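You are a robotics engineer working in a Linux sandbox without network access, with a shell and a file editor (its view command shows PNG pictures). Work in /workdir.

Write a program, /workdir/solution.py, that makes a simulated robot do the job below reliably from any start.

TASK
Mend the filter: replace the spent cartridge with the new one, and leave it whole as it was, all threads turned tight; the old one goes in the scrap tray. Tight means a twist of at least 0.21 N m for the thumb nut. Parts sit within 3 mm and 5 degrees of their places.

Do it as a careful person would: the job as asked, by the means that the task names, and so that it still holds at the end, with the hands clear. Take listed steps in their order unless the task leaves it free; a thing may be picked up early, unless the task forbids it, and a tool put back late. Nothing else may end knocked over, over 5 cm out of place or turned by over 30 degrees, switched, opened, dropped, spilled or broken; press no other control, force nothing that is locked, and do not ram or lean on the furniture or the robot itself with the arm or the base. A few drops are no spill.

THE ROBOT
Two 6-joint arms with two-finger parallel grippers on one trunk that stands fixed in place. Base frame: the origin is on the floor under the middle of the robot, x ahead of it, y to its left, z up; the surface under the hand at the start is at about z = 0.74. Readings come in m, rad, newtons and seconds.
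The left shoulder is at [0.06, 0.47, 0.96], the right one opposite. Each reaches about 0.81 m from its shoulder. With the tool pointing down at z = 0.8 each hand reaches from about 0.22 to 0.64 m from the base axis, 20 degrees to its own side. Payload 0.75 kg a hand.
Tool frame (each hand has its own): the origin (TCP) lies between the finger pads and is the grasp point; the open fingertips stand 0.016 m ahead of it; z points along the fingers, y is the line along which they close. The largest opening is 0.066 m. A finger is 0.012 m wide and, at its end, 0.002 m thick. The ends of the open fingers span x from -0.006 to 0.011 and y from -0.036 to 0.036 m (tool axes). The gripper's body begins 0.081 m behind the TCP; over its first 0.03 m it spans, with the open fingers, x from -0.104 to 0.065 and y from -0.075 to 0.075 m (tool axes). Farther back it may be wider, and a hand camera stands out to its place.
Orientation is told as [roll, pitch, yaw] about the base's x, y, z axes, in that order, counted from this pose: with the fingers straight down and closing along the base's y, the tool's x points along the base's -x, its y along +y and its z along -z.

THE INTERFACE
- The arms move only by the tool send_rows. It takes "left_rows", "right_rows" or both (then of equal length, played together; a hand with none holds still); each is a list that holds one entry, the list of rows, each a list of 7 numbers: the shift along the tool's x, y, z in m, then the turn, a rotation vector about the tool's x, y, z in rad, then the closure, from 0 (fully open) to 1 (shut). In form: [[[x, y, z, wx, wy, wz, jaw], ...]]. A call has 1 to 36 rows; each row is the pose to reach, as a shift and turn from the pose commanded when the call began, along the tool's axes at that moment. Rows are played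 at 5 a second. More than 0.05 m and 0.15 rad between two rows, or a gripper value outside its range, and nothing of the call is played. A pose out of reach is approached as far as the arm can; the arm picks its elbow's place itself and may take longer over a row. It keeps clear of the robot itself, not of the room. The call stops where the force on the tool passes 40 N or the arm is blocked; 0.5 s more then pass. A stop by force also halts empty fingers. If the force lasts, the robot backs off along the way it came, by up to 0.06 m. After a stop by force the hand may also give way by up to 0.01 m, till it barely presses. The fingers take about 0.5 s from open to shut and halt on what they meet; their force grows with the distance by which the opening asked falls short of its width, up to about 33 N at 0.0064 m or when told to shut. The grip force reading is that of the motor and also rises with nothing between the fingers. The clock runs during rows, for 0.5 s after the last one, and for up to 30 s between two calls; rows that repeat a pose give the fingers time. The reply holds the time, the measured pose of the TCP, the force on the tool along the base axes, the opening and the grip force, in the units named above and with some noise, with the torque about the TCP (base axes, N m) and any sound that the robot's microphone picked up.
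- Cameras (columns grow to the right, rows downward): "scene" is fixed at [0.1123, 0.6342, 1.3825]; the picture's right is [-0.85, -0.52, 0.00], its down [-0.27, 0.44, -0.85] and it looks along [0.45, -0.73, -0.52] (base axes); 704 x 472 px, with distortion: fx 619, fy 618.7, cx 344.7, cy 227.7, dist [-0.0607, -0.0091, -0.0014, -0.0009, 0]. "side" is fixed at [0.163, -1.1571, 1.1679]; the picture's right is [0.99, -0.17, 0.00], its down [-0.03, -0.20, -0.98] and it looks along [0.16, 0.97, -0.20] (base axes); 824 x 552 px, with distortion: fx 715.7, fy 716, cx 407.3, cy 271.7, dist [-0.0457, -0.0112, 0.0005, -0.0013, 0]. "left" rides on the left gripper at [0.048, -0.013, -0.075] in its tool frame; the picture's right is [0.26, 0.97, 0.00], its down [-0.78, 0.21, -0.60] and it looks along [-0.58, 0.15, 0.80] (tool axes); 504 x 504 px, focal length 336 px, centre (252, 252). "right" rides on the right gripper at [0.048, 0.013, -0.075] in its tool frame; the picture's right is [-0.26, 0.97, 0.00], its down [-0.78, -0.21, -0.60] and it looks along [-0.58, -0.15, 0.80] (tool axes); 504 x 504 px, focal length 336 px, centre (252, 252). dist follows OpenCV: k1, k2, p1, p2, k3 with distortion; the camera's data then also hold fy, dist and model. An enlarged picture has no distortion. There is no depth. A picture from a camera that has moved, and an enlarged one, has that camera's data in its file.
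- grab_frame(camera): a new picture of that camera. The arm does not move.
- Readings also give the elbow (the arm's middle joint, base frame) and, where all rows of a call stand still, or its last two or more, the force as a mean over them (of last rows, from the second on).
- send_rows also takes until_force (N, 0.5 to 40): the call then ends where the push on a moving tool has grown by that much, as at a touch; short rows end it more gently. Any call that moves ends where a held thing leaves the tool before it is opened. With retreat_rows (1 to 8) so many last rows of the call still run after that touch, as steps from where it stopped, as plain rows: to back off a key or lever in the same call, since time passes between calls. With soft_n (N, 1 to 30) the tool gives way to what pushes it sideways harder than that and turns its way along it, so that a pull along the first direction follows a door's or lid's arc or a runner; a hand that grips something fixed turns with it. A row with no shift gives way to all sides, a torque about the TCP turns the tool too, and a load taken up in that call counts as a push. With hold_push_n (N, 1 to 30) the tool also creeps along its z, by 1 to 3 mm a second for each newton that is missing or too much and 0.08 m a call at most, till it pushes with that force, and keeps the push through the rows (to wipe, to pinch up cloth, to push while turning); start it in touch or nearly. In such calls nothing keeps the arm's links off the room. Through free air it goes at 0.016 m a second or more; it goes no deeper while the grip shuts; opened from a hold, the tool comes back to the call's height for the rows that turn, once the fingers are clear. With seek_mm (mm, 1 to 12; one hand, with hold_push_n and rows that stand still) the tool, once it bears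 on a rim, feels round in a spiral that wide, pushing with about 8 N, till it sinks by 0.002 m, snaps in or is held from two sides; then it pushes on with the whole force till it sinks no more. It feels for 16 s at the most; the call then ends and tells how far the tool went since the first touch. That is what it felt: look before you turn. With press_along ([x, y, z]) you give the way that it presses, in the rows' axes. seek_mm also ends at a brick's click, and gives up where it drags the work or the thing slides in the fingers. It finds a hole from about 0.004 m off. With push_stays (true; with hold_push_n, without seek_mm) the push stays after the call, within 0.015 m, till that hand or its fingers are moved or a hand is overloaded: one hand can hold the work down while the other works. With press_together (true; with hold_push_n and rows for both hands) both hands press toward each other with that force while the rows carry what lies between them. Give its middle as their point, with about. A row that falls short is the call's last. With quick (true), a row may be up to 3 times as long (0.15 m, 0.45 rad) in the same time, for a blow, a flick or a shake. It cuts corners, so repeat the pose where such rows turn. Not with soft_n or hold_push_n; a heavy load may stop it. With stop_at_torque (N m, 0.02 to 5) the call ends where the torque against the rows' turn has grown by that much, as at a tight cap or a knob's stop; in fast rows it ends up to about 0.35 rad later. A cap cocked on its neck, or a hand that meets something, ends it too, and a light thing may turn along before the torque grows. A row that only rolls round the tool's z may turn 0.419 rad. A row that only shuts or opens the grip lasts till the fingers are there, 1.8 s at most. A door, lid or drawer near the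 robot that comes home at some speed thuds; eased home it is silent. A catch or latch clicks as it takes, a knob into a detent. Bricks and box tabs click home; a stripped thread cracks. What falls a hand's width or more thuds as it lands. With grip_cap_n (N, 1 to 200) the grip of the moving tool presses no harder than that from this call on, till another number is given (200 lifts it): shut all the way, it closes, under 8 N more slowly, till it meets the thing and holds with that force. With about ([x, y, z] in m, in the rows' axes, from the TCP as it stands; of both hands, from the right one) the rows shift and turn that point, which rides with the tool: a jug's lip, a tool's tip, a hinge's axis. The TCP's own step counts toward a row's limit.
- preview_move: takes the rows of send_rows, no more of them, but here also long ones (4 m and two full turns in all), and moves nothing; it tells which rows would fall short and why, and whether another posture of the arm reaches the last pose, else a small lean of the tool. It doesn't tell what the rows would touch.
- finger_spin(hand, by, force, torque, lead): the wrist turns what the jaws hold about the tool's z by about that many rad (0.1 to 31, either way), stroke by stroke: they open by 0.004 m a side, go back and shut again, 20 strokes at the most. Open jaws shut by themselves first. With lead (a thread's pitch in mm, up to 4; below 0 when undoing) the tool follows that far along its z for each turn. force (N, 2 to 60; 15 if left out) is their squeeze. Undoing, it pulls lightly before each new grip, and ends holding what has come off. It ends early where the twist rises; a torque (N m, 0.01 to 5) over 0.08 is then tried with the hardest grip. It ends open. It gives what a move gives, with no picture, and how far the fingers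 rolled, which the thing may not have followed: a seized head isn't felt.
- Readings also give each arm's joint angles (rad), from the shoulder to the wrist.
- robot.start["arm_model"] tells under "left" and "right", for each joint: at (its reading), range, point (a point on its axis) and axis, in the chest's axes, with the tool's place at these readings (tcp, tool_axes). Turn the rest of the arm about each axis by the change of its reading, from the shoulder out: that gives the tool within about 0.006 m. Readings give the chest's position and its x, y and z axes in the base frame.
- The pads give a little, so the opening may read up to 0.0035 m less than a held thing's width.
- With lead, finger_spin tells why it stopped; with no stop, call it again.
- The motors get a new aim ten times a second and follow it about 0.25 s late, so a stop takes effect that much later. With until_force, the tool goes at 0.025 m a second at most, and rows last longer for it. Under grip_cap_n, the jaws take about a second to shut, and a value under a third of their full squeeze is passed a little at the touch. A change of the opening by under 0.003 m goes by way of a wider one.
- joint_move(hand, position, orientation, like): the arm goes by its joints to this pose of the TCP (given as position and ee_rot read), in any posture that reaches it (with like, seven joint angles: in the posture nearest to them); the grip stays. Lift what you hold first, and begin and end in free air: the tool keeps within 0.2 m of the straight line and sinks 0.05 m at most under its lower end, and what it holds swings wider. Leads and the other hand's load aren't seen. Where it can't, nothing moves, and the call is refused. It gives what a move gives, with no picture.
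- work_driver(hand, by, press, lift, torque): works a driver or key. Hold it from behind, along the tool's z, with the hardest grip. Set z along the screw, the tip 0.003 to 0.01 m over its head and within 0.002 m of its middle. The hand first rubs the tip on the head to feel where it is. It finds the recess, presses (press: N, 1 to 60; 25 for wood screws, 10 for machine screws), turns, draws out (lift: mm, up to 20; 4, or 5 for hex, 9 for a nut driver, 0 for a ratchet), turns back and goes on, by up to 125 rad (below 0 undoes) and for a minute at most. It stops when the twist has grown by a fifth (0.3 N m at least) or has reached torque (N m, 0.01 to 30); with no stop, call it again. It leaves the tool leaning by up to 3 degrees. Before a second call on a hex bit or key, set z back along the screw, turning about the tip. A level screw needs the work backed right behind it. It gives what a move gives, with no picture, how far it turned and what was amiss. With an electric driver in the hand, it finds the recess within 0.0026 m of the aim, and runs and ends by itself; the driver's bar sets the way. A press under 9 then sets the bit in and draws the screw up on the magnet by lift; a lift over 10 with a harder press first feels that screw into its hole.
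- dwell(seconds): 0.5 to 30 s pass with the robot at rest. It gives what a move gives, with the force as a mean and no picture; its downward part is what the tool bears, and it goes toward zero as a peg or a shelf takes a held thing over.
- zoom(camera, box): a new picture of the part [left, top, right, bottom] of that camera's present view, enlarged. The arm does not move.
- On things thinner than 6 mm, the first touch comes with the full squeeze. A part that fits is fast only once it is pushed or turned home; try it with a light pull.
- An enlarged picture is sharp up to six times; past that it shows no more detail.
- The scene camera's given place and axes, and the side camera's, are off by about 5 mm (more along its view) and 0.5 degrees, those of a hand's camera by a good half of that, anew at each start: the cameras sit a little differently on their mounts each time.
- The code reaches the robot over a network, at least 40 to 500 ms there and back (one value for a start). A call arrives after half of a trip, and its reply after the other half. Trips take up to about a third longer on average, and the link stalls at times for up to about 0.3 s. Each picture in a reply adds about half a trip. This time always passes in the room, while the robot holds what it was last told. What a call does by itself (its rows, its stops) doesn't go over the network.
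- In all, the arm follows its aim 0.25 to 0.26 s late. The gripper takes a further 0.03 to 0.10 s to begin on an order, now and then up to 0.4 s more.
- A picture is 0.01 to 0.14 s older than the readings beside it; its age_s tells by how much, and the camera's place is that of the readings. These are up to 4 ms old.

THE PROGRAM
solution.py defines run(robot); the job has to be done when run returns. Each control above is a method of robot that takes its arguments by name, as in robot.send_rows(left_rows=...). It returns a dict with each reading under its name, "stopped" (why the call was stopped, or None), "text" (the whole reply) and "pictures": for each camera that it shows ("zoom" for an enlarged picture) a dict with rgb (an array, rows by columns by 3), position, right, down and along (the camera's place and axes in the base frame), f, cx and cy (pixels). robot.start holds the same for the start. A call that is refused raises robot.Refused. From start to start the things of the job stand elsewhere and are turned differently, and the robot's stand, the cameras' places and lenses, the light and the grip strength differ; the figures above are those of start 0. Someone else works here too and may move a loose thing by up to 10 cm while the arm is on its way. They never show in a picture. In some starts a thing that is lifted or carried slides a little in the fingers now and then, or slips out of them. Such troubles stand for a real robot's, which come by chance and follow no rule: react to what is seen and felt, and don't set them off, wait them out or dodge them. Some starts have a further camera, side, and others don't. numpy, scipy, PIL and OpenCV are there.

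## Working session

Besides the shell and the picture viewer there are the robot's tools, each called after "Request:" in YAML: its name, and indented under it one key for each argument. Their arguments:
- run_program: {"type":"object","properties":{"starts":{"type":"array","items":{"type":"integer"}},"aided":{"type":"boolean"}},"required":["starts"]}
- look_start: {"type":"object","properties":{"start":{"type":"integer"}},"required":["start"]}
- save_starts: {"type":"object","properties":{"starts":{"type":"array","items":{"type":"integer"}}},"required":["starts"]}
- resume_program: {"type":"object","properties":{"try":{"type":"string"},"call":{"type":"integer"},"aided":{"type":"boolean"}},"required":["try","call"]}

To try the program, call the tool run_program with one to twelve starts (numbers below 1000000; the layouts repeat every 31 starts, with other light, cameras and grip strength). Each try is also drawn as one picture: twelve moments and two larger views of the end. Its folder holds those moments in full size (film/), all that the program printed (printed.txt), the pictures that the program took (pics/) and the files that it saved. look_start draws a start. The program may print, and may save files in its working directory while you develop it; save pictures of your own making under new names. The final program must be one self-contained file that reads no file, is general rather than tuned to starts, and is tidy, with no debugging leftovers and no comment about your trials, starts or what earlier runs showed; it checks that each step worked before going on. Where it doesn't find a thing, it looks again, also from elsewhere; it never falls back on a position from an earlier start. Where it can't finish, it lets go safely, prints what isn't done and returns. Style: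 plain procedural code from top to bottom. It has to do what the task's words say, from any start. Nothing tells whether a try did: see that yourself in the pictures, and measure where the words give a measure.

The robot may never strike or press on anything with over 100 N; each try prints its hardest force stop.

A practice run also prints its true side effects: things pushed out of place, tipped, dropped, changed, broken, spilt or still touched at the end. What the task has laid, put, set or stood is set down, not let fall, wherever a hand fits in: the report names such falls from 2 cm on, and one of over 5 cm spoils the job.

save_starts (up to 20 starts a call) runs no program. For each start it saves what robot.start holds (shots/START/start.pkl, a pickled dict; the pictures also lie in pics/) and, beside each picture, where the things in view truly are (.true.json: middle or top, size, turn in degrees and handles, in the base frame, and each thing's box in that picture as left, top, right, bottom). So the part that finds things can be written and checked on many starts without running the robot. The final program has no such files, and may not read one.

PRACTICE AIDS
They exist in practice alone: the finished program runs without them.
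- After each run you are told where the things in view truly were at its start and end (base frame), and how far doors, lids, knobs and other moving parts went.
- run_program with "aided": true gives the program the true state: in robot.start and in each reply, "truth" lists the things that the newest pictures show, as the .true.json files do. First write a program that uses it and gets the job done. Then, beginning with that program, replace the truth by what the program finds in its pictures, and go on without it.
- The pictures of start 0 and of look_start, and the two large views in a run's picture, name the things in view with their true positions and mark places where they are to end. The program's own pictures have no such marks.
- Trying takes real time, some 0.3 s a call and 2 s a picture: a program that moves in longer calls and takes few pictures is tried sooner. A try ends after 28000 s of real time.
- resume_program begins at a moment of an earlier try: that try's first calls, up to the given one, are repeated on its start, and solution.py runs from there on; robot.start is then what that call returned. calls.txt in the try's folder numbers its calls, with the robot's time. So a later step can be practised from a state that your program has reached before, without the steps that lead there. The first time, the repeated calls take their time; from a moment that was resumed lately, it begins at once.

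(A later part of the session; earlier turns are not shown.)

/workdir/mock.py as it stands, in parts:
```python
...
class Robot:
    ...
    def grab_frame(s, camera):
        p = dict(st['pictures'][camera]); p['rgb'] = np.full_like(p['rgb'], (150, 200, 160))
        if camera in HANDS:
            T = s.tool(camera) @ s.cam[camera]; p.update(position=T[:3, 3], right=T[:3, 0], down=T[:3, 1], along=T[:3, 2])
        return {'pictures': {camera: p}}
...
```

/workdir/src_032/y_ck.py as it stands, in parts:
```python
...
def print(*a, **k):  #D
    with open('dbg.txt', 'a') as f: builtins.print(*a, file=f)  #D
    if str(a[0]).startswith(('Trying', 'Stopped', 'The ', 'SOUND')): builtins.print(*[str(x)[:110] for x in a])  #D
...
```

View /workdir/v/slips032.png

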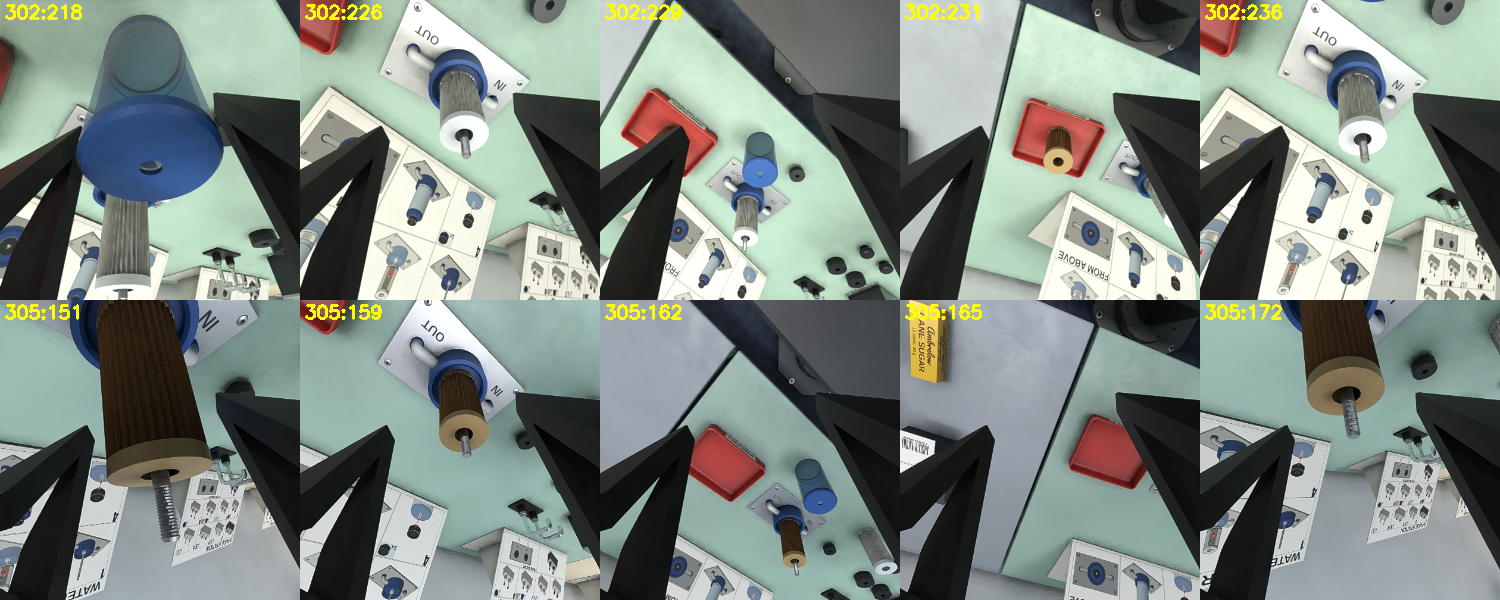

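Request:
run_program:
  starts: [312,313,314,315,316,317,318,319,320,321,322,323]
  aided: false

```text
start 312: the program ran to its end; ended at 578 s after 282 calls; force stops 0; side effects: none; picture: runs/033_start312/film.png
truly, at the start (base frame, m): new cartridge middle [0.303, 0.061, 0.787], turned -25.0 degrees; filter bell middle [0.433, 0.07, 0.822], turned -90.0 degrees; thumb nut middle [0.433, 0.07, 0.884], turned -90.0 degrees; spent cartridge middle [0.433, 0.07, 0.817], turned -90.0 degrees; scrap top [0.423, -0.145, 0.744], turned -90.0 degrees; scrap tray middle [0.423, -0.145, 0.754], turned -90.0 degrees; plunger knob middle [0.353, 0.425, 0.752], turned -90.0 degrees; locking collar middle [0.448, 0.425, 0.751], turned -90.0 degrees
truly, at the end (base frame, m): new cartridge middle [0.433, 0.07, 0.817], turned -13.0 degrees; filter bell middle [0.433, 0.069, 0.822], turned -90.0 degrees; thumb nut middle [0.433, 0.07, 0.884], turned 131.0 degrees; spent cartridge middle [0.432, -0.138, 0.791], turned -103.0 degrees; scrap top [0.423, -0.145, 0.744], turned -90.0 degrees; plunger knob middle [0.353, 0.425, 0.752], turned -90.0 degrees; locking collar middle [0.448, 0.425, 0.751], turned -90.0 degrees; cane sugar box middle [0.348, -0.512, 0.755], turned 3.0 degrees; shipping label middle [0.531, -0.492, 0.815], turned -90.0 degrees; plunger knob middle [0.353, 0.52, 0.752], turned -90.0 degrees; spout middle [0.552, 0.437, 0.787], turned -90.0 degrees; scrap tray middle [0.423, -0.145, 0.754], turned -90.0 degrees; locking collar middle [0.448, 0.52, 0.751], turned -90.0 degrees; drip coffee box middle [0.348, -0.607, 0.761], turned -2.0 degrees; spout middle [0.552, 0.493, 0.787], turned -90.0 degrees; label feeder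 middle [0.564, -0.492, 0.777], turned -90.0 degrees
The thumb nut was tightened with 0.36 N m.

start 313: the program ran to its end; ended at 460 s after 268 calls; force stops 0; side effects: none; picture: runs/033_start313/film.png
truly, at the start (base frame, m): new cartridge middle [0.508, 0.156, 0.787], turned -46.0 degrees; filter bell middle [0.433, 0.02, 0.822], turned -90.0 degrees; thumb nut middle [0.433, 0.02, 0.884], turned -90.0 degrees; spent cartridge middle [0.433, 0.02, 0.817], turned -90.0 degrees; scrap top [0.423, -0.195, 0.744], turned -90.0 degrees; scrap tray middle [0.423, -0.195, 0.754], turned -90.0 degrees; plunger knob middle [0.353, 0.375, 0.752], turned -90.0 degrees; locking collar middle [0.448, 0.375, 0.751], turned -90.0 degrees; spout middle [0.552, 0.387, 0.787], turned -90.0 degrees; plunger knob middle [0.353, 0.47, 0.752], turned -90.0 degrees
truly, at the end (base frame, m): new cartridge middle [0.433, 0.02, 0.817], turned -60.0 degrees; filter bell middle [0.432, 0.02, 0.822], turned -101.0 degrees; thumb nut middle [0.433, 0.02, 0.887], turned 165.0 degrees; spent cartridge middle [0.426, -0.195, 0.791], turned -110.0 degrees; scrap top [0.423, -0.195, 0.744], turned -90.0 degrees; plunger knob middle [0.353, 0.375, 0.752], turned -90.0 degrees; plunger knob middle [0.353, 0.47, 0.752], turned -90.0 degrees; locking collar middle [0.448, 0.375, 0.751], turned -90.0 degrees; scrap tray middle [0.423, -0.195, 0.754], turned -90.0 degrees; locking collar middle [0.448, 0.47, 0.751], turned -90.0 degrees; spout middle [0.552, 0.387, 0.787], turned -90.0 degrees; spout middle [0.552, 0.443, 0.787], turned -90.0 degrees; cane sugar box middle [0.348, -0.562, 0.755], turned 3.0 degrees; shipping label middle [0.531, -0.542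, 0.815], turned -90.0 degrees; spout holder middle [0.578, 0.415, 0.752], turned -90.0 degrees; label feeder middle [0.564, -0.542, 0.777], turned -90.0 degrees
The thumb nut was tightened with 0.36 N m.

start 314: the program ran to its end; ended at 609 s after 329 calls; force stops 0; side effects: none; picture: runs/033_start314/film.png
truly, at the start (base frame, m): new cartridge middle [0.478, 0.342, 0.787], turned 87.0 degrees; filter bell middle [0.483, 0.07, 0.822], turned -90.0 degrees; thumb nut middle [0.483, 0.07, 0.884], turned -90.0 degrees; spent cartridge middle [0.483, 0.07, 0.817], turned -90.0 degrees; scrap top [0.473, -0.145, 0.744], turned -90.0 degrees; scrap tray middle [0.473, -0.145, 0.754], turned -90.0 degrees; plunger knob middle [0.403, 0.425, 0.752], turned -90.0 degrees; locking collar middle [0.498, 0.425, 0.751], turned -90.0 degrees; spout middle [0.602, 0.437, 0.787], turned -90.0 degrees; plunger knob middle [0.403, 0.52, 0.752], turned -90.0 degrees
truly, at the end (base frame, m): new cartridge middle [0.483, 0.07, 0.817], turned 60.0 degrees; filter bell middle [0.482, 0.07, 0.822], turned -104.0 degrees; thumb nut middle [0.483, 0.07, 0.884], turned 136.0 degrees; spent cartridge middle [0.482, -0.14, 0.791], turned -104.0 degrees; scrap top [0.473, -0.145, 0.744], turned -90.0 degrees; plunger knob middle [0.403, 0.425, 0.752], turned -90.0 degrees; cane sugar box middle [0.398, -0.512, 0.755], turned 3.0 degrees; locking collar middle [0.498, 0.425, 0.751], turned -90.0 degrees; plunger knob middle [0.403, 0.52, 0.752], turned -90.0 degrees; scrap tray middle [0.473, -0.145, 0.754], turned -90.0 degrees; shipping label middle [0.581, -0.492, 0.815], turned -90.0 degrees; locking collar middle [0.498, 0.52, 0.751],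 turned -90.0 degrees; spout middle [0.602, 0.437, 0.787], turned -90.0 degrees; drip coffee box middle [0.398, -0.607, 0.761], turned -2.0 degrees; spout middle [0.602, 0.493, 0.787], turned -90.0 degrees; label feeder middle [0.614, -0.492, 0.777], turned -90.0 degrees
The thumb nut was tightened with 0.34 N m.

start 315: the program ran to its end; ended at 273 s after 142 calls; force stops 1, the hardest at 53 N; side effects: wf nut on the floor; picture: runs/033_start315/film.png
truly, at the start (base frame, m): new cartridge middle [0.449, 0.383, 0.787], turned 120.0 degrees; filter bell middle [0.433, 0.12, 0.822], turned -90.0 degrees; thumb nut middle [0.433, 0.12, 0.884], turned -90.0 degrees; spent cartridge middle [0.433, 0.12, 0.817], turned -90.0 degrees; scrap top [0.423, -0.095, 0.744], turned -90.0 degrees; scrap tray middle [0.423, -0.095, 0.754], turned -90.0 degrees; plunger knob middle [0.353, 0.475, 0.752], turned -90.0 degrees
truly, at the end (base frame, m): new cartridge middle [0.449, 0.383, 0.787], turned 120.0 degrees; filter bell middle [0.433, 0.12, 0.822], turned -90.0 degrees; thumb nut middle [0.056, 0.466, 0.013], turned -179.0 degrees; spent cartridge middle [0.433, 0.12, 0.817], turned -90.0 degrees; scrap top [0.423, -0.095, 0.744], turned -90.0 degrees; cane sugar box middle [0.348, -0.462, 0.755], turned 3.0 degrees; plunger knob middle [0.353, 0.475, 0.752], turned -90.0 degrees; shipping label middle [0.531, -0.442, 0.815], turned -90.0 degrees; locking collar middle [0.448, 0.475, 0.751], turned -90.0 degrees; drip coffee box middle [0.348, -0.557, 0.761], turned -2.0 degrees; plunger knob middle [0.353, 0.57, 0.752], turned -90.0 degrees; label feeder middle [0.564, -0.442, 0.777], turned -90.0 degrees; spout middle [0.554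, 0.489, 0.786], turned -93.0 degrees; scrap tray middle [0.423, -0.095, 0.754], turned -90.0 degrees; cocoa tin middle [0.468, -0.567, 0.76], turned -90.0 degrees; locking collar middle [0.448, 0.57, 0.751], turned -90.0 degrees
Trying again: stopped in row 10 (left hand): the held thing left the tool; the commanded pose is now the measured one
Trying again: stopped in row 21 (left hand): the force on the tool passed its limit at 53 N (the readings are from after the stop); the commanded pose is now the measured one
Trying again: the thumb nut is not where it was
Stopped: no hand can get at the thumb nut. Not done: take the thumb nut off, take the bell off, put the spent cartridge in the scrap tray, fit the new cartridge, put the bell on, screw the thumb nut tight.

start 316: the program ran to its end; ended at 662 s after 311 calls; force stops 0; side effects: none; picture: runs/033_start316/film.png
truly, at the start (base frame, m): new cartridge middle [0.298, 0.009, 0.787], turned -4.0 degrees; filter bell middle [0.433, 0.02, 0.822], turned -90.0 degrees; thumb nut middle [0.433, 0.02, 0.884], turned -90.0 degrees; spent cartridge middle [0.433, 0.02, 0.817], turned -90.0 degrees; scrap top [0.423, -0.195, 0.744], turned -90.0 degrees; scrap tray middle [0.423, -0.195, 0.754], turned -90.0 degrees; leaflet middle [0.632, 0.109, 0.873], turned -90.0 degrees
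truly, at the end (base frame, m): new cartridge middle [0.433, 0.019, 0.817], turned 9.0 degrees; filter bell middle [0.434, 0.02, 0.822], turned -90.0 degrees; thumb nut middle [0.433, 0.02, 0.884], turned -98.0 degrees; spent cartridge middle [0.426, -0.19, 0.791], turned -106.0 degrees; scrap top [0.423, -0.195, 0.744], turned -90.0 degrees; plunger knob middle [0.353, 0.375, 0.752], turned -90.0 degrees; locking collar middle [0.448, 0.375, 0.751], turned -90.0 degrees; plunger knob middle [0.353, 0.47, 0.752], turned -90.0 degrees; scrap tray middle [0.423, -0.195, 0.754], turned -90.0 degrees; spout middle [0.552, 0.387, 0.787], turned -90.0 degrees; locking collar middle [0.448, 0.47, 0.751], turned -90.0 degrees; spout middle [0.552, 0.443, 0.787], turned -90.0 degrees; shipping label middle [0.531, -0.542, 0.815], turned -90.0 degrees; cane sugar box middle [0.348, -0.562, 0.755], turned 3.0 degrees; spout holder middle [0.578, 0.415, 0.752], turned -90.0 degrees; label feeder middle [0.564, -0.542, 0.777], turned -90.0 degrees
Trying again: the thumb nut is not where it was
The thumb nut was tightened with 0.36 N m.

start 317: the program ran to its end; ended at 547 s after 305 calls; force stops 0; side effects: none; picture: runs/033_start317/film.png
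truly, at the start (base frame, m): new cartridge middle [0.486, 0.23, 0.787], turned -64.0 degrees; filter bell middle [0.483, 0.07, 0.822], turned -90.0 degrees; thumb nut middle [0.483, 0.07, 0.884], turned -90.0 degrees; spent cartridge middle [0.483, 0.07, 0.817], turned -90.0 degrees; scrap top [0.473, -0.145, 0.744], turned -90.0 degrees; plunger knob middle [0.403, 0.425, 0.752], turned -90.0 degrees; scrap tray middle [0.473, -0.145, 0.754], turned -90.0 degrees; locking collar middle [0.498, 0.425, 0.751], turned -90.0 degrees; plunger knob middle [0.403, 0.52, 0.752], turned -90.0 degrees; spout middle [0.602, 0.437, 0.787], turned -90.0 degrees; locking collar middle [0.498, 0.52, 0.751], turned -90.0 degrees
truly, at the end (base frame, m): new cartridge middle [0.483, 0.071, 0.817], turned -78.0 degrees; filter bell middle [0.483, 0.07, 0.822], turned -96.0 degrees; thumb nut middle [0.483, 0.07, 0.884], turned 136.0 degrees; spent cartridge middle [0.475, -0.137, 0.791], turned -104.0 degrees; scrap top [0.473, -0.145, 0.744], turned -90.0 degrees; plunger knob middle [0.403, 0.425, 0.752], turned -90.0 degrees; cane sugar box middle [0.398, -0.512, 0.755], turned 3.0 degrees; locking collar middle [0.498, 0.425, 0.751], turned -90.0 degrees; plunger knob middle [0.403, 0.52, 0.752], turned -90.0 degrees; shipping label middle [0.581, -0.492, 0.815], turned -90.0 degrees; scrap tray middle [0.473, -0.145, 0.754], turned -90.0 degrees; locking collar middle [0.498, 0.52, 0.751], turned -90.0 degrees; drip coffee box middle [0.398, -0.607, 0.761], turned -2.0 degrees; spout middle [0.602, 0.437, 0.787], turned -90.0 degrees; spout middle [0.602, 0.493, 0.787], turned -90.0 degrees; label feeder middle [0.614, -0.492, 0.777], turned -90.0 degrees
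Trying again: the filter bell is not where it was
The thumb nut was tightened with 0.39 N m.

start 318: the program ran to its end; ended at 602 s after 288 calls; force stops 0; side effects: none; picture: runs/033_start318/film.png
truly, at the start (base frame, m): new cartridge middle [0.301, 0.159, 0.787], turned -8.0 degrees; filter bell middle [0.433, 0.07, 0.822], turned -90.0 degrees; thumb nut middle [0.433, 0.07, 0.884], turned -90.0 degrees; spent cartridge middle [0.433, 0.07, 0.817], turned -90.0 degrees; scrap top [0.423, -0.145, 0.744], turned -90.0 degrees; scrap tray middle [0.423, -0.145, 0.754], turned -90.0 degrees; plunger knob middle [0.353, 0.425, 0.752], turned -90.0 degrees; locking collar middle [0.448, 0.425, 0.751], turned -90.0 degrees; spout middle [0.552, 0.437, 0.787], turned -90.0 degrees; plunger knob middle [0.353, 0.52, 0.752], turned -90.0 degrees; spout middle [0.552, 0.493, 0.787], turned -90.0 degrees; locking collar middle [0.448, 0.52, 0.751], turned -90.0 degrees; leaflet middle [0.701, -0.035, 0.873], turned -90.0 degrees; spout holder middle [0.578, 0.465, 0.752], turned -90.0 degrees
truly, at the end (base frame, m): new cartridge middle [0.433, 0.07, 0.817], turned -4.0 degrees; filter bell middle [0.434, 0.07, 0.822], turned -91.0 degrees; thumb nut middle [0.433, 0.07, 0.884], turned 129.0 degrees; spent cartridge middle [0.43, -0.141, 0.791], turned -104.0 degrees; scrap top [0.423, -0.145, 0.744], turned -90.0 degrees; plunger knob middle [0.353, 0.425, 0.752], turned -90.0 degrees; locking collar middle [0.448, 0.425, 0.751], turned -90.0 degrees; cane sugar box middle [0.348, -0.512, 0.755], turned 3.0 degrees; plunger knob middle [0.353, 0.52, 0.752], turned -90.0 degrees; shipping label middle [0.531, -0.492, 0.815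], turned -90.0 degrees; scrap tray middle [0.423, -0.145, 0.754], turned -90.0 degrees; spout middle [0.552, 0.437, 0.787], turned -90.0 degrees; locking collar middle [0.448, 0.52, 0.751], turned -90.0 degrees; spout middle [0.552, 0.493, 0.787], turned -90.0 degrees; label feeder middle [0.564, -0.492, 0.777], turned -90.0 degrees; drip coffee box middle [0.348, -0.607, 0.761], turned -2.0 degrees
The thumb nut was tightened with 0.37 N m.

start 319: the program ran to its end; ended at 659 s after 312 calls; force stops 0; side effects: none; picture: runs/033_start319/film.png
truly, at the start (base frame, m): new cartridge middle [0.416, 0.219, 0.787], turned 23.0 degrees; filter bell middle [0.433, 0.02, 0.822], turned -90.0 degrees; thumb nut middle [0.433, 0.02, 0.884], turned -90.0 degrees; spent cartridge middle [0.433, 0.02, 0.817], turned -90.0 degrees; scrap top [0.423, -0.195, 0.744], turned -90.0 degrees; scrap tray middle [0.423, -0.195, 0.754], turned -90.0 degrees; plunger knob middle [0.353, 0.375, 0.752], turned -90.0 degrees; locking collar middle [0.448, 0.375, 0.751], turned -90.0 degrees; spout middle [0.552, 0.387, 0.787], turned -90.0 degrees; plunger knob middle [0.353, 0.47, 0.752], turned -90.0 degrees; spout middle [0.552, 0.443, 0.787], turned -90.0 degrees; locking collar middle [0.448, 0.47, 0.751], turned -90.0 degrees; spout holder middle [0.578, 0.415, 0.752], turned -90.0 degrees; leaflet middle [0.705, -0.067, 0.873], turned -95.0 degrees
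truly, at the end (base frame, m): new cartridge middle [0.433, 0.02, 0.817], turned 8.0 degrees; filter bell middle [0.433, 0.019, 0.822], turned -92.0 degrees; thumb nut middle [0.433, 0.02, 0.884], turned 129.0 degrees; spent cartridge middle [0.429, -0.193, 0.791], turned -107.0 degrees; scrap top [0.423, -0.195, 0.744], turned -90.0 degrees; plunger knob middle [0.353, 0.375, 0.752], turned -90.0 degrees; locking collar middle [0.448, 0.375, 0.751], turned -90.0 degrees; plunger knob middle [0.353, 0.47, 0.752], turned -90.0 degrees; scrap tray middle [0.423, -0.195, 0.754], turned -90.0 degrees; locking collar middle [0.448, 0.47, 0.751], turned -90.0 degrees; spout middle [0.552, 0.387, 0.787], turned -90.0 degrees; spout middle [0.552, 0.443, 0.787], turned -90.0 degrees; cane sugar box middle [0.348, -0.562, 0.755], turned 3.0 degrees; shipping label middle [0.531, -0.542, 0.815], turned -90.0 degrees; spout holder middle [0.578, 0.415, 0.752], turned -90.0 degrees; label feeder middle [0.564, -0.542, 0.777], turned -90.0 degrees
Trying again: stopped in row 12 (left hand): the held thing left the tool; the commanded pose is now the measured one
The thumb nut was tightened with 0.35 N m.

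start 320: the program ran to its end; ended at 480 s after 282 calls; force stops 0; side effects: none; picture: runs/033_start320/film.png
truly, at the start (base frame, m): new cartridge middle [0.365, 0.227, 0.787], turned 73.0 degrees; filter bell middle [0.433, 0.12, 0.822], turned -90.0 degrees; thumb nut middle [0.433, 0.12, 0.884], turned -90.0 degrees; spent cartridge middle [0.433, 0.12, 0.817], turned -90.0 degrees; scrap top [0.423, -0.095, 0.744], turned -90.0 degrees; scrap tray middle [0.423, -0.095, 0.754], turned -90.0 degrees; leaflet middle [0.644, 0.055, 0.873], turned -90.0 degrees
truly, at the end (base frame, m): new cartridge middle [0.433, 0.121, 0.817], turned 68.0 degrees; filter bell middle [0.433, 0.12, 0.822], turned -89.0 degrees; thumb nut middle [0.433, 0.12, 0.884], turned 133.0 degrees; spent cartridge middle [0.429, -0.09, 0.791], turned -102.0 degrees; scrap top [0.423, -0.095, 0.744], turned -90.0 degrees; cane sugar box middle [0.348, -0.462, 0.755], turned 3.0 degrees; plunger knob middle [0.353, 0.475, 0.752], turned -90.0 degrees; shipping label middle [0.531, -0.442, 0.815], turned -90.0 degrees; locking collar middle [0.448, 0.475, 0.751], turned -90.0 degrees; drip coffee box middle [0.348, -0.557, 0.761], turned -2.0 degrees; label feeder middle [0.564, -0.442, 0.777], turned -90.0 degrees; plunger knob middle [0.353, 0.57, 0.752], turned -90.0 degrees; spout middle [0.552, 0.487, 0.787], turned -90.0 degrees; scrap tray middle [0.423, -0.095, 0.754], turned -90.0 degrees; cocoa tin middle [0.468, -0.567, 0.76], turned -90.0 degrees; locking collar middle [0.448, 0.57, 0.751], turned -90.0 degrees
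The thumb nut was tightened with 0.36 N m.

start 321: the program ran to its end; ended at 539 s after 299 calls; force stops 0; side effects: none; picture: runs/033_start321/film.png
truly, at the start (base frame, m): new cartridge middle [0.55, 0.226, 0.787], turned 12.0 degrees; filter bell middle [0.433, 0.02, 0.822], turned -90.0 degrees; thumb nut middle [0.433, 0.02, 0.884], turned -90.0 degrees; spent cartridge middle [0.433, 0.02, 0.817], turned -90.0 degrees; scrap top [0.423, -0.195, 0.744], turned -90.0 degrees; scrap tray middle [0.423, -0.195, 0.754], turned -90.0 degrees; leaflet middle [0.63, -0.051, 0.873], turned -80.0 degrees; plunger knob middle [0.353, 0.375, 0.752], turned -90.0 degrees; locking collar middle [0.448, 0.375, 0.751], turned -90.0 degrees; plunger knob middle [0.353, 0.47, 0.752], turned -90.0 degrees; spout middle [0.552, 0.387, 0.787], turned -90.0 degrees
truly, at the end (base frame, m): new cartridge middle [0.433, 0.02, 0.817], turned -31.0 degrees; filter bell middle [0.434, 0.02, 0.822], turned -89.0 degrees; thumb nut middle [0.433, 0.02, 0.884], turned 122.0 degrees; spent cartridge middle [0.426, -0.195, 0.791], turned -107.0 degrees; scrap top [0.423, -0.195, 0.744], turned -90.0 degrees; plunger knob middle [0.353, 0.375, 0.752], turned -90.0 degrees; locking collar middle [0.448, 0.375, 0.751], turned -90.0 degrees; plunger knob middle [0.353, 0.47, 0.752], turned -90.0 degrees; scrap tray middle [0.423, -0.195, 0.754], turned -90.0 degrees; locking collar middle [0.448, 0.47, 0.751], turned -90.0 degrees; shipping label middle [0.531, -0.542, 0.815], turned -90.0 degrees; cane sugar box middle [0.348, -0.562, 0.755], turned 3.0 degrees; spout holder middle [0.578, 0.415, 0.752], turned -90.0 degrees; label feeder middle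 [0.564, -0.542, 0.777], turned -90.0 degrees; leaflet middle [0.63, -0.051, 0.873], turned -80.0 degrees; drip coffee box middle [0.348, -0.657, 0.761], turned -2.0 degrees
The thumb nut was tightened with 0.40 N m.

start 322: the program ran to its end; ended at 584 s after 285 calls; force stops 0; side effects: none; picture: runs/033_start322/film.png
truly, at the start (base frame, m): new cartridge middle [0.317, 0.259, 0.787], turned -26.0 degrees; filter bell middle [0.433, 0.02, 0.822], turned -90.0 degrees; thumb nut middle [0.433, 0.02, 0.884], turned -90.0 degrees; spent cartridge middle [0.433, 0.02, 0.817], turned -90.0 degrees; scrap top [0.423, -0.195, 0.744], turned -90.0 degrees; scrap tray middle [0.423, -0.195, 0.754], turned -90.0 degrees; plunger knob middle [0.353, 0.375, 0.752], turned -90.0 degrees; locking collar middle [0.448, 0.375, 0.751], turned -90.0 degrees
truly, at the end (base frame, m): new cartridge middle [0.433, 0.02, 0.817], turned -38.0 degrees; filter bell middle [0.434, 0.02, 0.822], turned -91.0 degrees; thumb nut middle [0.433, 0.02, 0.884], turned 128.0 degrees; spent cartridge middle [0.427, -0.193, 0.791], turned -106.0 degrees; scrap top [0.423, -0.195, 0.744], turned -90.0 degrees; plunger knob middle [0.353, 0.375, 0.752], turned -90.0 degrees; locking collar middle [0.448, 0.375, 0.751], turned -90.0 degrees; plunger knob middle [0.353, 0.47, 0.752], turned -90.0 degrees; scrap tray middle [0.423, -0.195, 0.754], turned -90.0 degrees; locking collar middle [0.448, 0.47, 0.751], turned -90.0 degrees; spout middle [0.552, 0.387, 0.787], turned -90.0 degrees; cane sugar box middle [0.348, -0.562, 0.755], turned 3.0 degrees; spout middle [0.552, 0.443, 0.787], turned -90.0 degrees; shipping label middle [0.531, -0.542,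 0.815], turned -90.0 degrees; spout holder middle [0.578, 0.415, 0.752], turned -90.0 degrees; label feeder middle [0.564, -0.542, 0.777], turned -90.0 degrees
The thumb nut was tightened with 0.35 N m.

start 323: the program ran to its end; ended at 528 s after 278 calls; force stops 0; side effects: none; picture: runs/033_start323/film.png
truly, at the start (base frame, m): new cartridge middle [0.367, 0.301, 0.787], turned 40.0 degrees; filter bell middle [0.433, 0.12, 0.822], turned -90.0 degrees; thumb nut middle [0.433, 0.12, 0.884], turned -90.0 degrees; spent cartridge middle [0.433, 0.12, 0.817], turned -90.0 degrees; scrap top [0.423, -0.095, 0.744], turned -90.0 degrees; scrap tray middle [0.423, -0.095, 0.754], turned -90.0 degrees; plunger knob middle [0.353, 0.475, 0.752], turned -90.0 degrees; locking collar middle [0.448, 0.475, 0.751], turned -90.0 degrees
truly, at the end (base frame, m): new cartridge middle [0.433, 0.12, 0.817], turned 30.0 degrees; filter bell middle [0.432, 0.12, 0.822], turned -90.0 degrees; thumb nut middle [0.433, 0.12, 0.884], turned 134.0 degrees; spent cartridge middle [0.436, -0.094, 0.791], turned -102.0 degrees; scrap top [0.423, -0.095, 0.744], turned -90.0 degrees; cane sugar box middle [0.348, -0.462, 0.755], turned 3.0 degrees; plunger knob middle [0.353, 0.475, 0.752], turned -90.0 degrees; shipping label middle [0.531, -0.442, 0.815], turned -90.0 degrees; locking collar middle [0.448, 0.475, 0.751], turned -90.0 degrees; drip coffee box middle [0.348, -0.557, 0.761], turned -2.0 degrees; label feeder middle [0.564, -0.442, 0.777], turned -90.0 degrees; plunger knob middle [0.353, 0.57, 0.752], turned -90.0 degrees; spout middle [0.552, 0.487, 0.787], turned -90.0 degrees; scrap tray middle [0.423, -0.095, 0.754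], turned -90.0 degrees; cocoa tin middle [0.468, -0.567, 0.76], turned -90.0 degrees; locking collar middle [0.448, 0.57, 0.751], turned -90.0 degrees
The thumb nut was tightened with 0.40 N m.
```

```bash
cd /workdir && for s in 313 315 316; do echo == $s; awk '{printf "%s:%s:%s ", $1,$2,substr($4,1,1)} END{print ""}' runs/033_start$s/calls.txt | fold -w 220 | tail -7; ls runs/033_start$s/pics | grep -v json | tr '\n' ' ' | sed 's/.png//g' | fold -w 220; echo; done
```

```text
== 313
g 144:241.2:s 145:244.6:s 146:244.7:g 147:247.8:s 148:249.0:s 149:249.0:g 150:249.2:g 151:251.8:s 152:251.9:g 153:253.3:s 154:257.1:s 155:257.2:g 156:260.6:s 157:260.6:g 158:262.6:s 159:262.6:g 160:264.6:s 161:266.2:s 16
2:268.5:s 163:271.5:s 164:271.5:g 165:274.3:s 166:276.3:s 167:277.9:s 168:279.2:s 169:281.4:s 170:282.5:s 171:282.6:g 172:285.4:s 173:285.4:g 174:288.3:s 175:289.5:s 176:289.6:g 177:289.7:g 178:292.2:s 179:293.8:s 180:29
3.8:g 181:295.3:s 182:299.1:s 183:299.1:g 184:302.7:s 185:302.8:g 186:305.3:s 187:305.3:g 188:308.0:s 189:310.4:s 190:310.4:g 191:312.3:s 192:313.9:s 193:315.4:s 194:318.0:s 195:319.6:s 196:319.6:g 197:321.6:s 198:324.2:
s 199:326.2:s 200:327.7:s 201:329.1:s 202:331.2:s 203:332.4:s 204:332.4:g 205:334.8:s 206:334.9:g 207:338.0:s 208:339.4:s 209:339.4:g 210:339.6:g 211:342.2:s 212:342.3:g 213:343.8:s 214:347.5:s 215:347.6:g 216:350.6:s 21
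7:350.6:g 218:352.6:s 219:352.6:g 220:354.4:s 221:356.0:s 222:358.3:s 223:362.5:s 224:363.9:s 225:367.2:s 226:368.8:s 227:370.1:s 228:371.7:s 229:377.8:s 230:379.0:s 231:382.4:s 232:384.2:s 233:385.8:s 234:392.8:s 235:39
4.1:s 236:397.6:s 237:399.2:s 238:400.6:s 239:402.1:s 240:408.3:s 241:409.7:s 242:413.0:s 243:414.6:s 244:416.4:s 245:418.0:s 246:424.1:s 247:425.3:s 248:428.7:s 249:430.2:s 250:431.8:s 251:433.3:s 252:435.2:s 253:436.8:
s 254:437.8:s 255:438.9:s 256:440.1:s 257:441.2:s 258:442.4:s 259:444.2:s 260:446.5:s 261:447.9:s 262:447.9:g 263:449.2:s 264:450.7:s 265:453.3:j 266:457.3:s 267:458.4:s 268:460.0:s 
000_left 000_right 000_scene 000_side 002_left 004_right 008_right 009_right 010_right 013_right 015_right 017_right 021_left 022_left 023_left 026_left 028_left 030_left 033_left 035_left 037_left 040_left 042_left 093_
left 096_left 098_left 104_left 107_left 109_left 111_left 114_left 117_left 118_left 120_left 124_left 126_left 128_left 134_left 137_right 140_right 142_right 144_right 148_right 149_right 151_right 154_right 157_right
 159_right 164_right 167_right 169_right 171_right 174_left 178_left 179_left 181_left 184_left 186_left 189_left 194_left 202_left 204_left 207_left 208_left 212_left 215_left 217_left 219_left 223_left 229_left 238_lef
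t 240_left 243_left 244_left 246_left 250_left 252_left 254_left 301_left 
== 315
1:1.3:j 2:1.4:g 3:3.8:j 4:4.0:g 5:6.4:s 6:10.5:s 7:10.7:g 8:11.2:g 9:11.4:g 10:15.5:s 11:15.6:g 12:17.9:s 13:18.1:g 14:20.4:s 15:20.5:g 16:22.7:s 17:25.3:s 18:25.4:g 19:25.9:g 20:26.2:g 21:29.2:s 22:29.3:g 23:31.6:s 24:3
1.7:g 25:34.0:s 26:34.2:g 27:41.2:s 28:41.3:g 29:43.6:s 30:43.7:g 31:46.0:s 32:46.1:g 33:51.4:s 34:53.1:s 35:53.2:g 36:55.4:s 37:55.6:g 38:57.2:s 39:58.6:s 40:60.6:s 41:62.5:s 42:66.0:s 43:67.4:s 44:70.8:s 45:72.2:s 46:7
5.7:s 47:77.1:s 48:80.5:s 49:82.4:s 50:86.0:s 51:87.4:s 52:90.8:s 53:92.7:s 54:96.2:s 55:97.6:s 56:101.1:s 57:103.0:s 58:106.4:s 59:107.8:s 60:111.2:s 61:112.7:s 62:116.1:s 63:117.5:s 64:121.2:s 65:123.1:s 66:126.5:s 67:
128.7:s 68:130.8:s 69:132.4:s 70:134.4:s 71:134.6:g 72:138.1:s 73:138.3:g 74:141.1:s 75:142.5:s 76:145.0:s 77:145.9:j 78:148.4:s 79:148.5:g 80:148.8:g 81:151.8:s 82:151.9:g 83:154.3:s 84:154.4:g 85:156.7:s 86:156.8:g 87:
163.1:s 88:163.3:g 89:168.2:s 90:169.4:s 91:171.6:s 92:173.2:j 93:177.3:s 94:177.4:g 95:177.7:g 96:180.7:s 97:180.8:g 98:183.1:s 99:183.2:g 100:185.6:s 101:185.7:g 102:189.7:s 103:192.1:s 104:192.3:g 105:194.6:s 106:194.
7:g 107:197.0:s 108:197.2:g 109:199.5:s 110:202.3:s 111:202.4:g 112:204.7:s 113:204.8:g 114:207.1:s 115:207.3:g 116:209.8:s 117:209.9:g 118:219.0:s 119:219.1:g 120:224.4:s 121:224.5:g 122:227.3:s 123:232.1:s 124:232.3:g 
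125:232.6:g 126:235.8:s 127:235.9:g 128:238.2:s 129:238.3:g 130:240.7:s 131:240.8:g 132:247.4:s 133:247.6:g 134:252.0:s 135:258.4:s 136:258.5:g 137:261.4:s 138:263.6:s 139:266.0:j 140:269.7:s 141:270.9:s 142:272.5:s 
000_left 000_right 000_scene 000_side 002_left 004_right 008_right 009_right 010_right 013_right 016_right 018_right 022_left 023_left 024_left 026_left 029_left 031_left 034_left 036_left 038_left 042_left 044_left 090_
left 092_left 099_left 100_left 103_left 105_left 107_left 110_left 117_left 118_left 120_left 123_left 125_left 128_right 131_right 133_right 136_left 138_left 141_left 143_left 146_left 148_left 152_left 153_left 155_l
eft 157_left 159_left 162_left 165_left 
== 316
198:393.7:s 199:395.5:s 200:395.9:g 201:398.2:s 202:400.1:s 203:402.0:s 204:404.6:s 205:406.9:s 206:408.7:s 207:410.4:s 208:412.8:s 209:414.3:s 210:414.6:g 211:417.4:s 212:417.7:g 213:421.9:s 214:423.4:s 215:423.7:g 216:
424.3:g 217:427.2:s 218:429.0:s 219:429.4:g 220:431.2:s 221:434.9:s 222:435.2:g 223:435.9:g 224:439.6:s 225:439.9:g 226:442.5:s 227:442.8:g 228:445.7:s 229:446.0:g 230:453.5:s 231:453.8:g 232:457.5:s 233:464.8:s 234:465.
1:g 235:469.3:s 236:472.4:j 237:475.8:s 238:476.2:g 239:479.7:s 240:487.0:s 241:488.6:s 242:489.0:g 243:489.6:g 244:492.7:s 245:493.1:g 246:495.4:s 247:499.5:s 248:501.8:s 249:502.2:g 250:506.6:s 251:506.9:g 252:509.1:s 
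253:509.5:g 254:512.6:s 255:516.8:s 256:518.5:s 257:522.1:s 258:524.0:s 259:526.2:s 260:528.1:s 261:535.0:s 262:536.6:s 263:540.3:s 264:542.4:s 265:544.3:s 266:551.3:s 267:552.9:s 268:556.6:s 269:558.4:s 270:560.5:s 271:
562.4:s 272:568.8:s 273:570.5:s 274:574.1:s 275:576.0:s 276:578.2:s 277:580.0:s 278:586.9:s 279:588.5:s 280:592.2:s 281:594.3:s 282:596.2:s 283:603.0:s 284:604.9:s 285:608.8:s 286:610.4:s 287:612.2:s 288:618.7:s 289:620.
4:s 290:624.0:s 291:625.7:s 292:627.5:s 293:631.4:s 294:632.8:s 295:634.3:s 296:635.8:s 297:637.2:s 298:638.7:s 299:640.2:s 300:641.6:s 301:643.1:s 302:644.7:s 303:647.2:s 304:649.0:s 305:649.3:g 306:651.0:s 307:653.0:s 
308:654.7:j 309:658.7:s 310:660.1:s 311:662.0:s 
000_left 000_right 000_scene 000_side 002_left 004_right 008_right 009_right 010_right 013_right 016_right 018_right 022_left 023_left 024_left 027_left 030_left 032_left 035_left 037_left 040_left 043_left 045_left 097_
left 099_left 101_left 107_left 110_left 112_left 114_left 117_left 120_left 121_left 123_left 127_left 129_left 132_left 137_left 141_right 143_right 145_right 148_right 151_right 152_right 155_right 159_right 161_right
 163_right 169_right 171_right 173_right 176_right 179_left 182_left 183_left 186_left 189_left 191_left 193_left 200_left 208_left 210_left 213_left 214_left 217_left 220_left 222_left 224_left 231_left 235_left 238_lef
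t 249_left 252_left 255_left 256_left 259_left 262_left 263_left 266_left 268_left 270_left 272_left 276_left 280_left 284_left 285_left 288_left 292_left 294_left 296_left 353_left 
```

View /workdir/runs/033_start313/film.png

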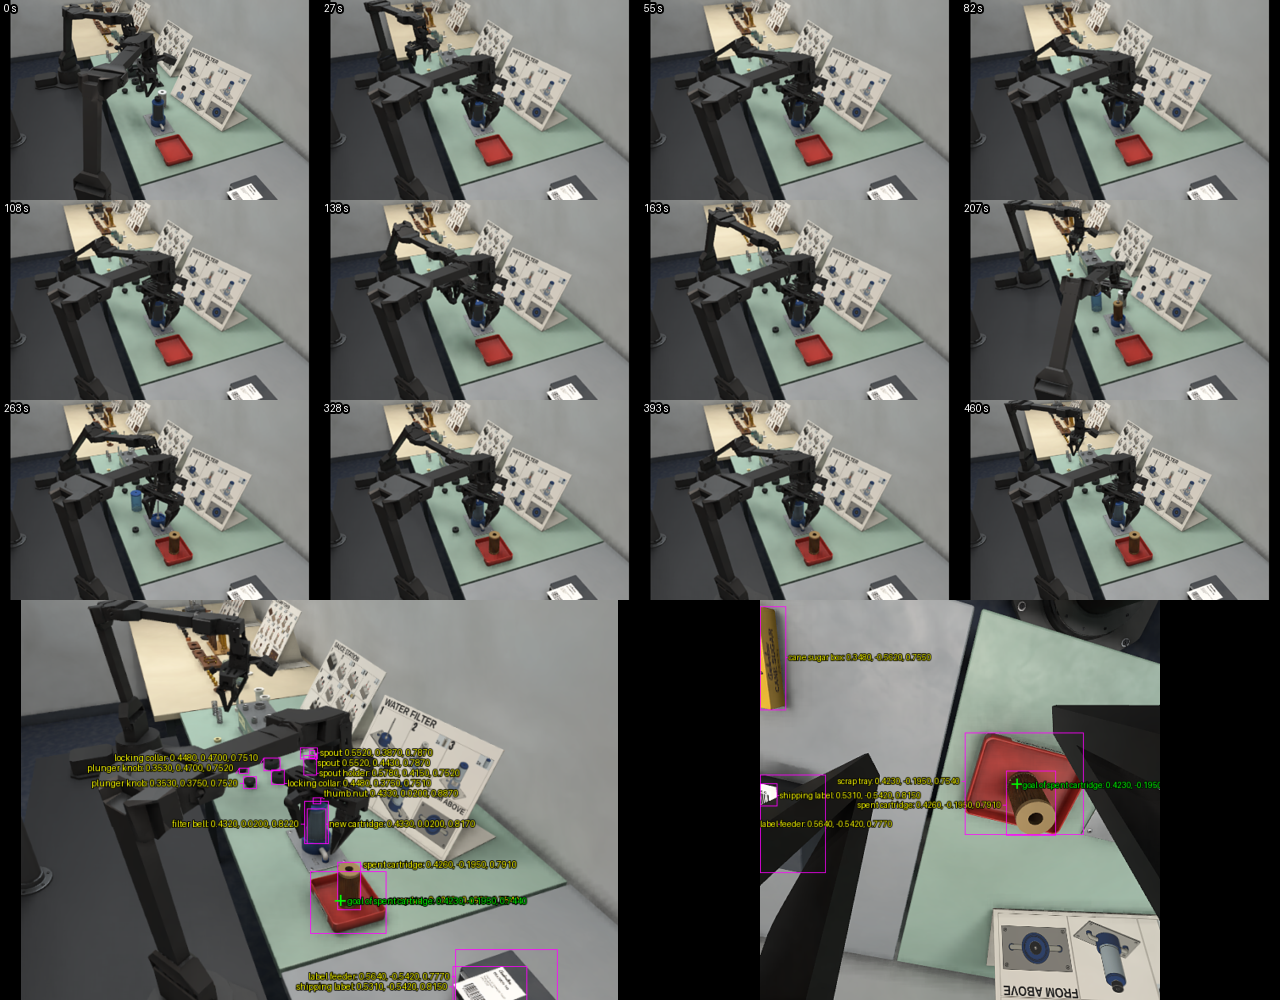

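```bash
cd /workdir && python3 - <<'E'
import cv2, numpy as np
ims=[]
for r,n in (('033_start313','254_left'),('033_start313','301_left'),('033_start316','296_left'),('033_start316','353_left'),('032_start305','281_left'),('032_start305','338_left')):
    im=cv2.imread(f'runs/{r}/pics/{n}.png')
    cv2.putText(im,f'{r[-3:]}:{n}',(4,18),0,0.6,(0,255,255),2); ims.append(im)
cv2.imwrite('v/b.png',np.vstack([np.hstack(ims[0::2]),np.hstack(ims[1::2])]))
E
sed -n 220,262p runs/033_start313/calls.txt | awk '{printf "%s:%.1f ", $1, $2-p; p=$2} END{print ""}'; ls *.py | tr '\n' ' '
```

```text
220:354.4 221:1.6 222:2.3 223:4.2 224:1.4 225:3.3 226:1.6 227:1.3 228:1.6 229:6.1 230:1.2 231:3.4 232:1.8 233:1.6 234:7.0 235:1.3 236:3.5 237:1.6 238:1.4 239:1.5 240:6.2 241:1.4 242:3.3 243:1.6 244:1.8 245:1.6 246:6.1 247:1.2 248:3.4 249:1.5 250:1.6 251:1.5 252:1.9 253:1.6 254:1.0 255:1.1 256:1.2 257:1.1 258:1.2 259:1.8 260:2.3 261:1.4 262:0.0 
e1.py ed.py ev.py exp1.py exp10.py exp11.py exp2.py exp3.py exp4.py exp5.py exp6.py exp6b.py exp7.py exp8.py exp9.py expc.py final_032.py geo.py kin.py lay.py lib.py lint.py m2.py meas.py mock.py mont.py mv.py sheet.py solution.py solution_015.py solution_018.py t1.py t10.py t11.py t12.py t13.py t14.py t15.py t16.py t17.py t18.py t19.py t2.py t20.py t21.py t22.py t23.py t24.py t25.py t26.py t27.py t3.py t30.py t31.py t32.py t33.py t34.py t35.py t36.py t37.py t38.py t4.py t40.py t41.py t42.py t43.py t44.py t45.py t46.py t47.py t48.py t49.py t5.py t50.py t6.py t7.py t8.py t9.py tr.py vis.py vw.py x_prev.py x_prev2.py x_strip.py 
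```

View /workdir/v/b.png

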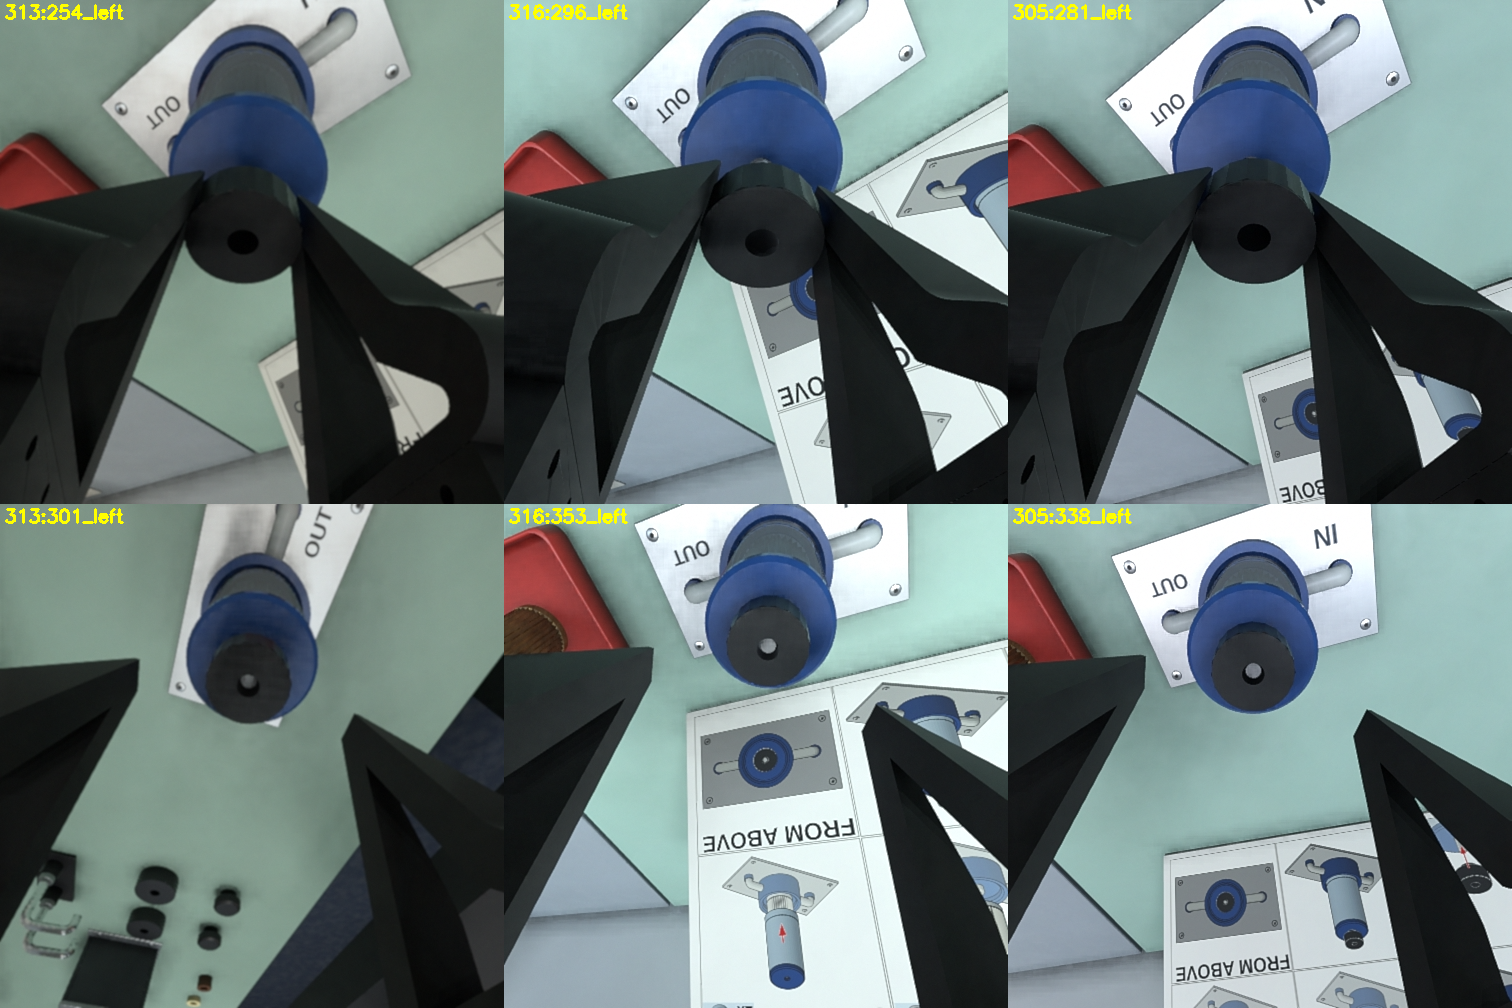

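```bash
cd /workdir && cat > solution.py <<'E'
import numpy as np
def show(tag, r):
    t = [x for x in r.get('truth', []) if 'nut' in str(x)[:60] or 'bell' in str(x)[:60]]
    print(tag, r['text'][:700].replace('\n', ' | '))
def run(robot):
    r = robot.start
    print({k: v for k, v in r.items() if k.startswith('left') or k in ('stopped',)})
    print(r.get('text', '')[:500])
    for cam in ('left', 'scene', 'side'):
        try:
            robot.grab_frame(camera=cam)
        except Exception as e:
            print(e)
    r = robot.dwell(seconds=1.0)
    print({k: v for k, v in r.items() if k.startswith('left')})
    print([x for x in r.get('truth', []) if 'nut' in str(x)[:60]])
E
```

```text
(no output)
```

Request:
resume_program:
  try: "033_start313"
  call: 253
  aided: true

```text
start 313: the program ran to its end; ended at 439 s after 4 calls; force stops 0; side effects: wf bell is still touched; wf nut is still touched; picture: runs/034_start313/film.png
truly, at the start (base frame, m): new cartridge middle [0.508, 0.156, 0.787], turned -46.0 degrees; filter bell middle [0.433, 0.02, 0.822], turned -90.0 degrees; thumb nut middle [0.433, 0.02, 0.884], turned -90.0 degrees; spent cartridge middle [0.433, 0.02, 0.817], turned -90.0 degrees; scrap top [0.423, -0.195, 0.744], turned -90.0 degrees; scrap tray middle [0.423, -0.195, 0.754], turned -90.0 degrees; plunger knob middle [0.353, 0.375, 0.752], turned -90.0 degrees; locking collar middle [0.448, 0.375, 0.751], turned -90.0 degrees; spout middle [0.552, 0.387, 0.787], turned -90.0 degrees; plunger knob middle [0.353, 0.47, 0.752], turned -90.0 degrees
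truly, at the end (base frame, m): new cartridge middle [0.433, 0.02, 0.817], turned -60.0 degrees; filter bell middle [0.433, 0.019, 0.822], turned -95.0 degrees; thumb nut middle [0.433, 0.02, 0.887], turned 179.0 degrees; spent cartridge middle [0.426, -0.195, 0.791], turned -110.0 degrees; scrap top [0.423, -0.195, 0.744], turned -90.0 degrees; scrap tray middle [0.423, -0.195, 0.754], turned -90.0 degrees; leaflet middle [0.739, 0.073, 0.873], turned -77.0 degrees; cane sugar box middle [0.348, -0.562, 0.755], turned 3.0 degrees; locking collar middle [0.448, 0.375, 0.751], turned -90.0 degrees; shipping label middle [0.531, -0.542, 0.815], turned -90.0 degrees; plunger knob middle [0.353, 0.375, 0.752], turned -90.0 degrees; label feeder middle [0.564, -0.542, 0.777], turned -90.0 degrees; drip coffee box middle [0.348, -0.657, 0.761], turned -2.0 degrees
{'stopped': None, 'left_position': [0.4321, 0.0124, 0.8917], 'left_ee_rot': [-0.026, 0.031, 1.862], 'left_force': [3.2, -4.5, 6.3], 'left_torque': [0.23, -0.02, 0.01], 'left_gripper_width': 0.0289, 'left_finger_force': 31.5, 'left_joint angles': [0.892, 0.977, 0.0, 0.55, -0.012, 1.573, 2.754], 'left_elbow': [0.2359, 0.2498, 1.0784], "left joints allow a turn about the tool's z of": [5.76, -0.175]}
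time: 436.8
left_position: [0.4321, 0.0124, 0.8917]
left_ee_rot: [-0.026, 0.031, 1.862]
left_force: [3.2, -4.5, 6.3]
left_torque: [0.23, -0.02, 0.01]
left_gripper_width: 0.0289
left_finger_force: 31.5
left_joint angles: [0.892, 0.977, 0.0, 0.55, -0.012, 1.573, 2.754]
left_elbow: [0.2359, 0.2498, 1.0784]
right_position: [0.3162, -0.3075, 1.0282]
right_ee_rot: [-0.009, 0.131, 0.581]
right_force: [0.2, 0.2, -0.3]
right_torque: [-0.03, -0.01, -0.01]
right_gripper_width: 0.066
right_finger_force: 0.0
{'left_position': [0.432, 0.0124, 0.8916], 'left_ee_rot': [-0.026, 0.033, 1.862], 'left_force': [3.4, -2.6, 5.5], 'left_mean force': [2.98, -3.67, 5.44], 'left_torque': [0.16, -0.1, 0.05], 'left_gripper_width': 0.0289, 'left_finger_force': 32.0, 'left_joint angles': [0.892, 0.976, 0.0, 0.555, -0.012, 1.571, 2.754], 'left_elbow': [0.2363, 0.2521, 1.0798]}
[{'name': 'thumb nut', 'centre': [0.433, 0.02, 0.887], 'size': [0.032, 0.032, 0.021], 'yaw': 179.0, 'tilt': 0, 'foot_top_z': [0.877, 0.898]}]
```

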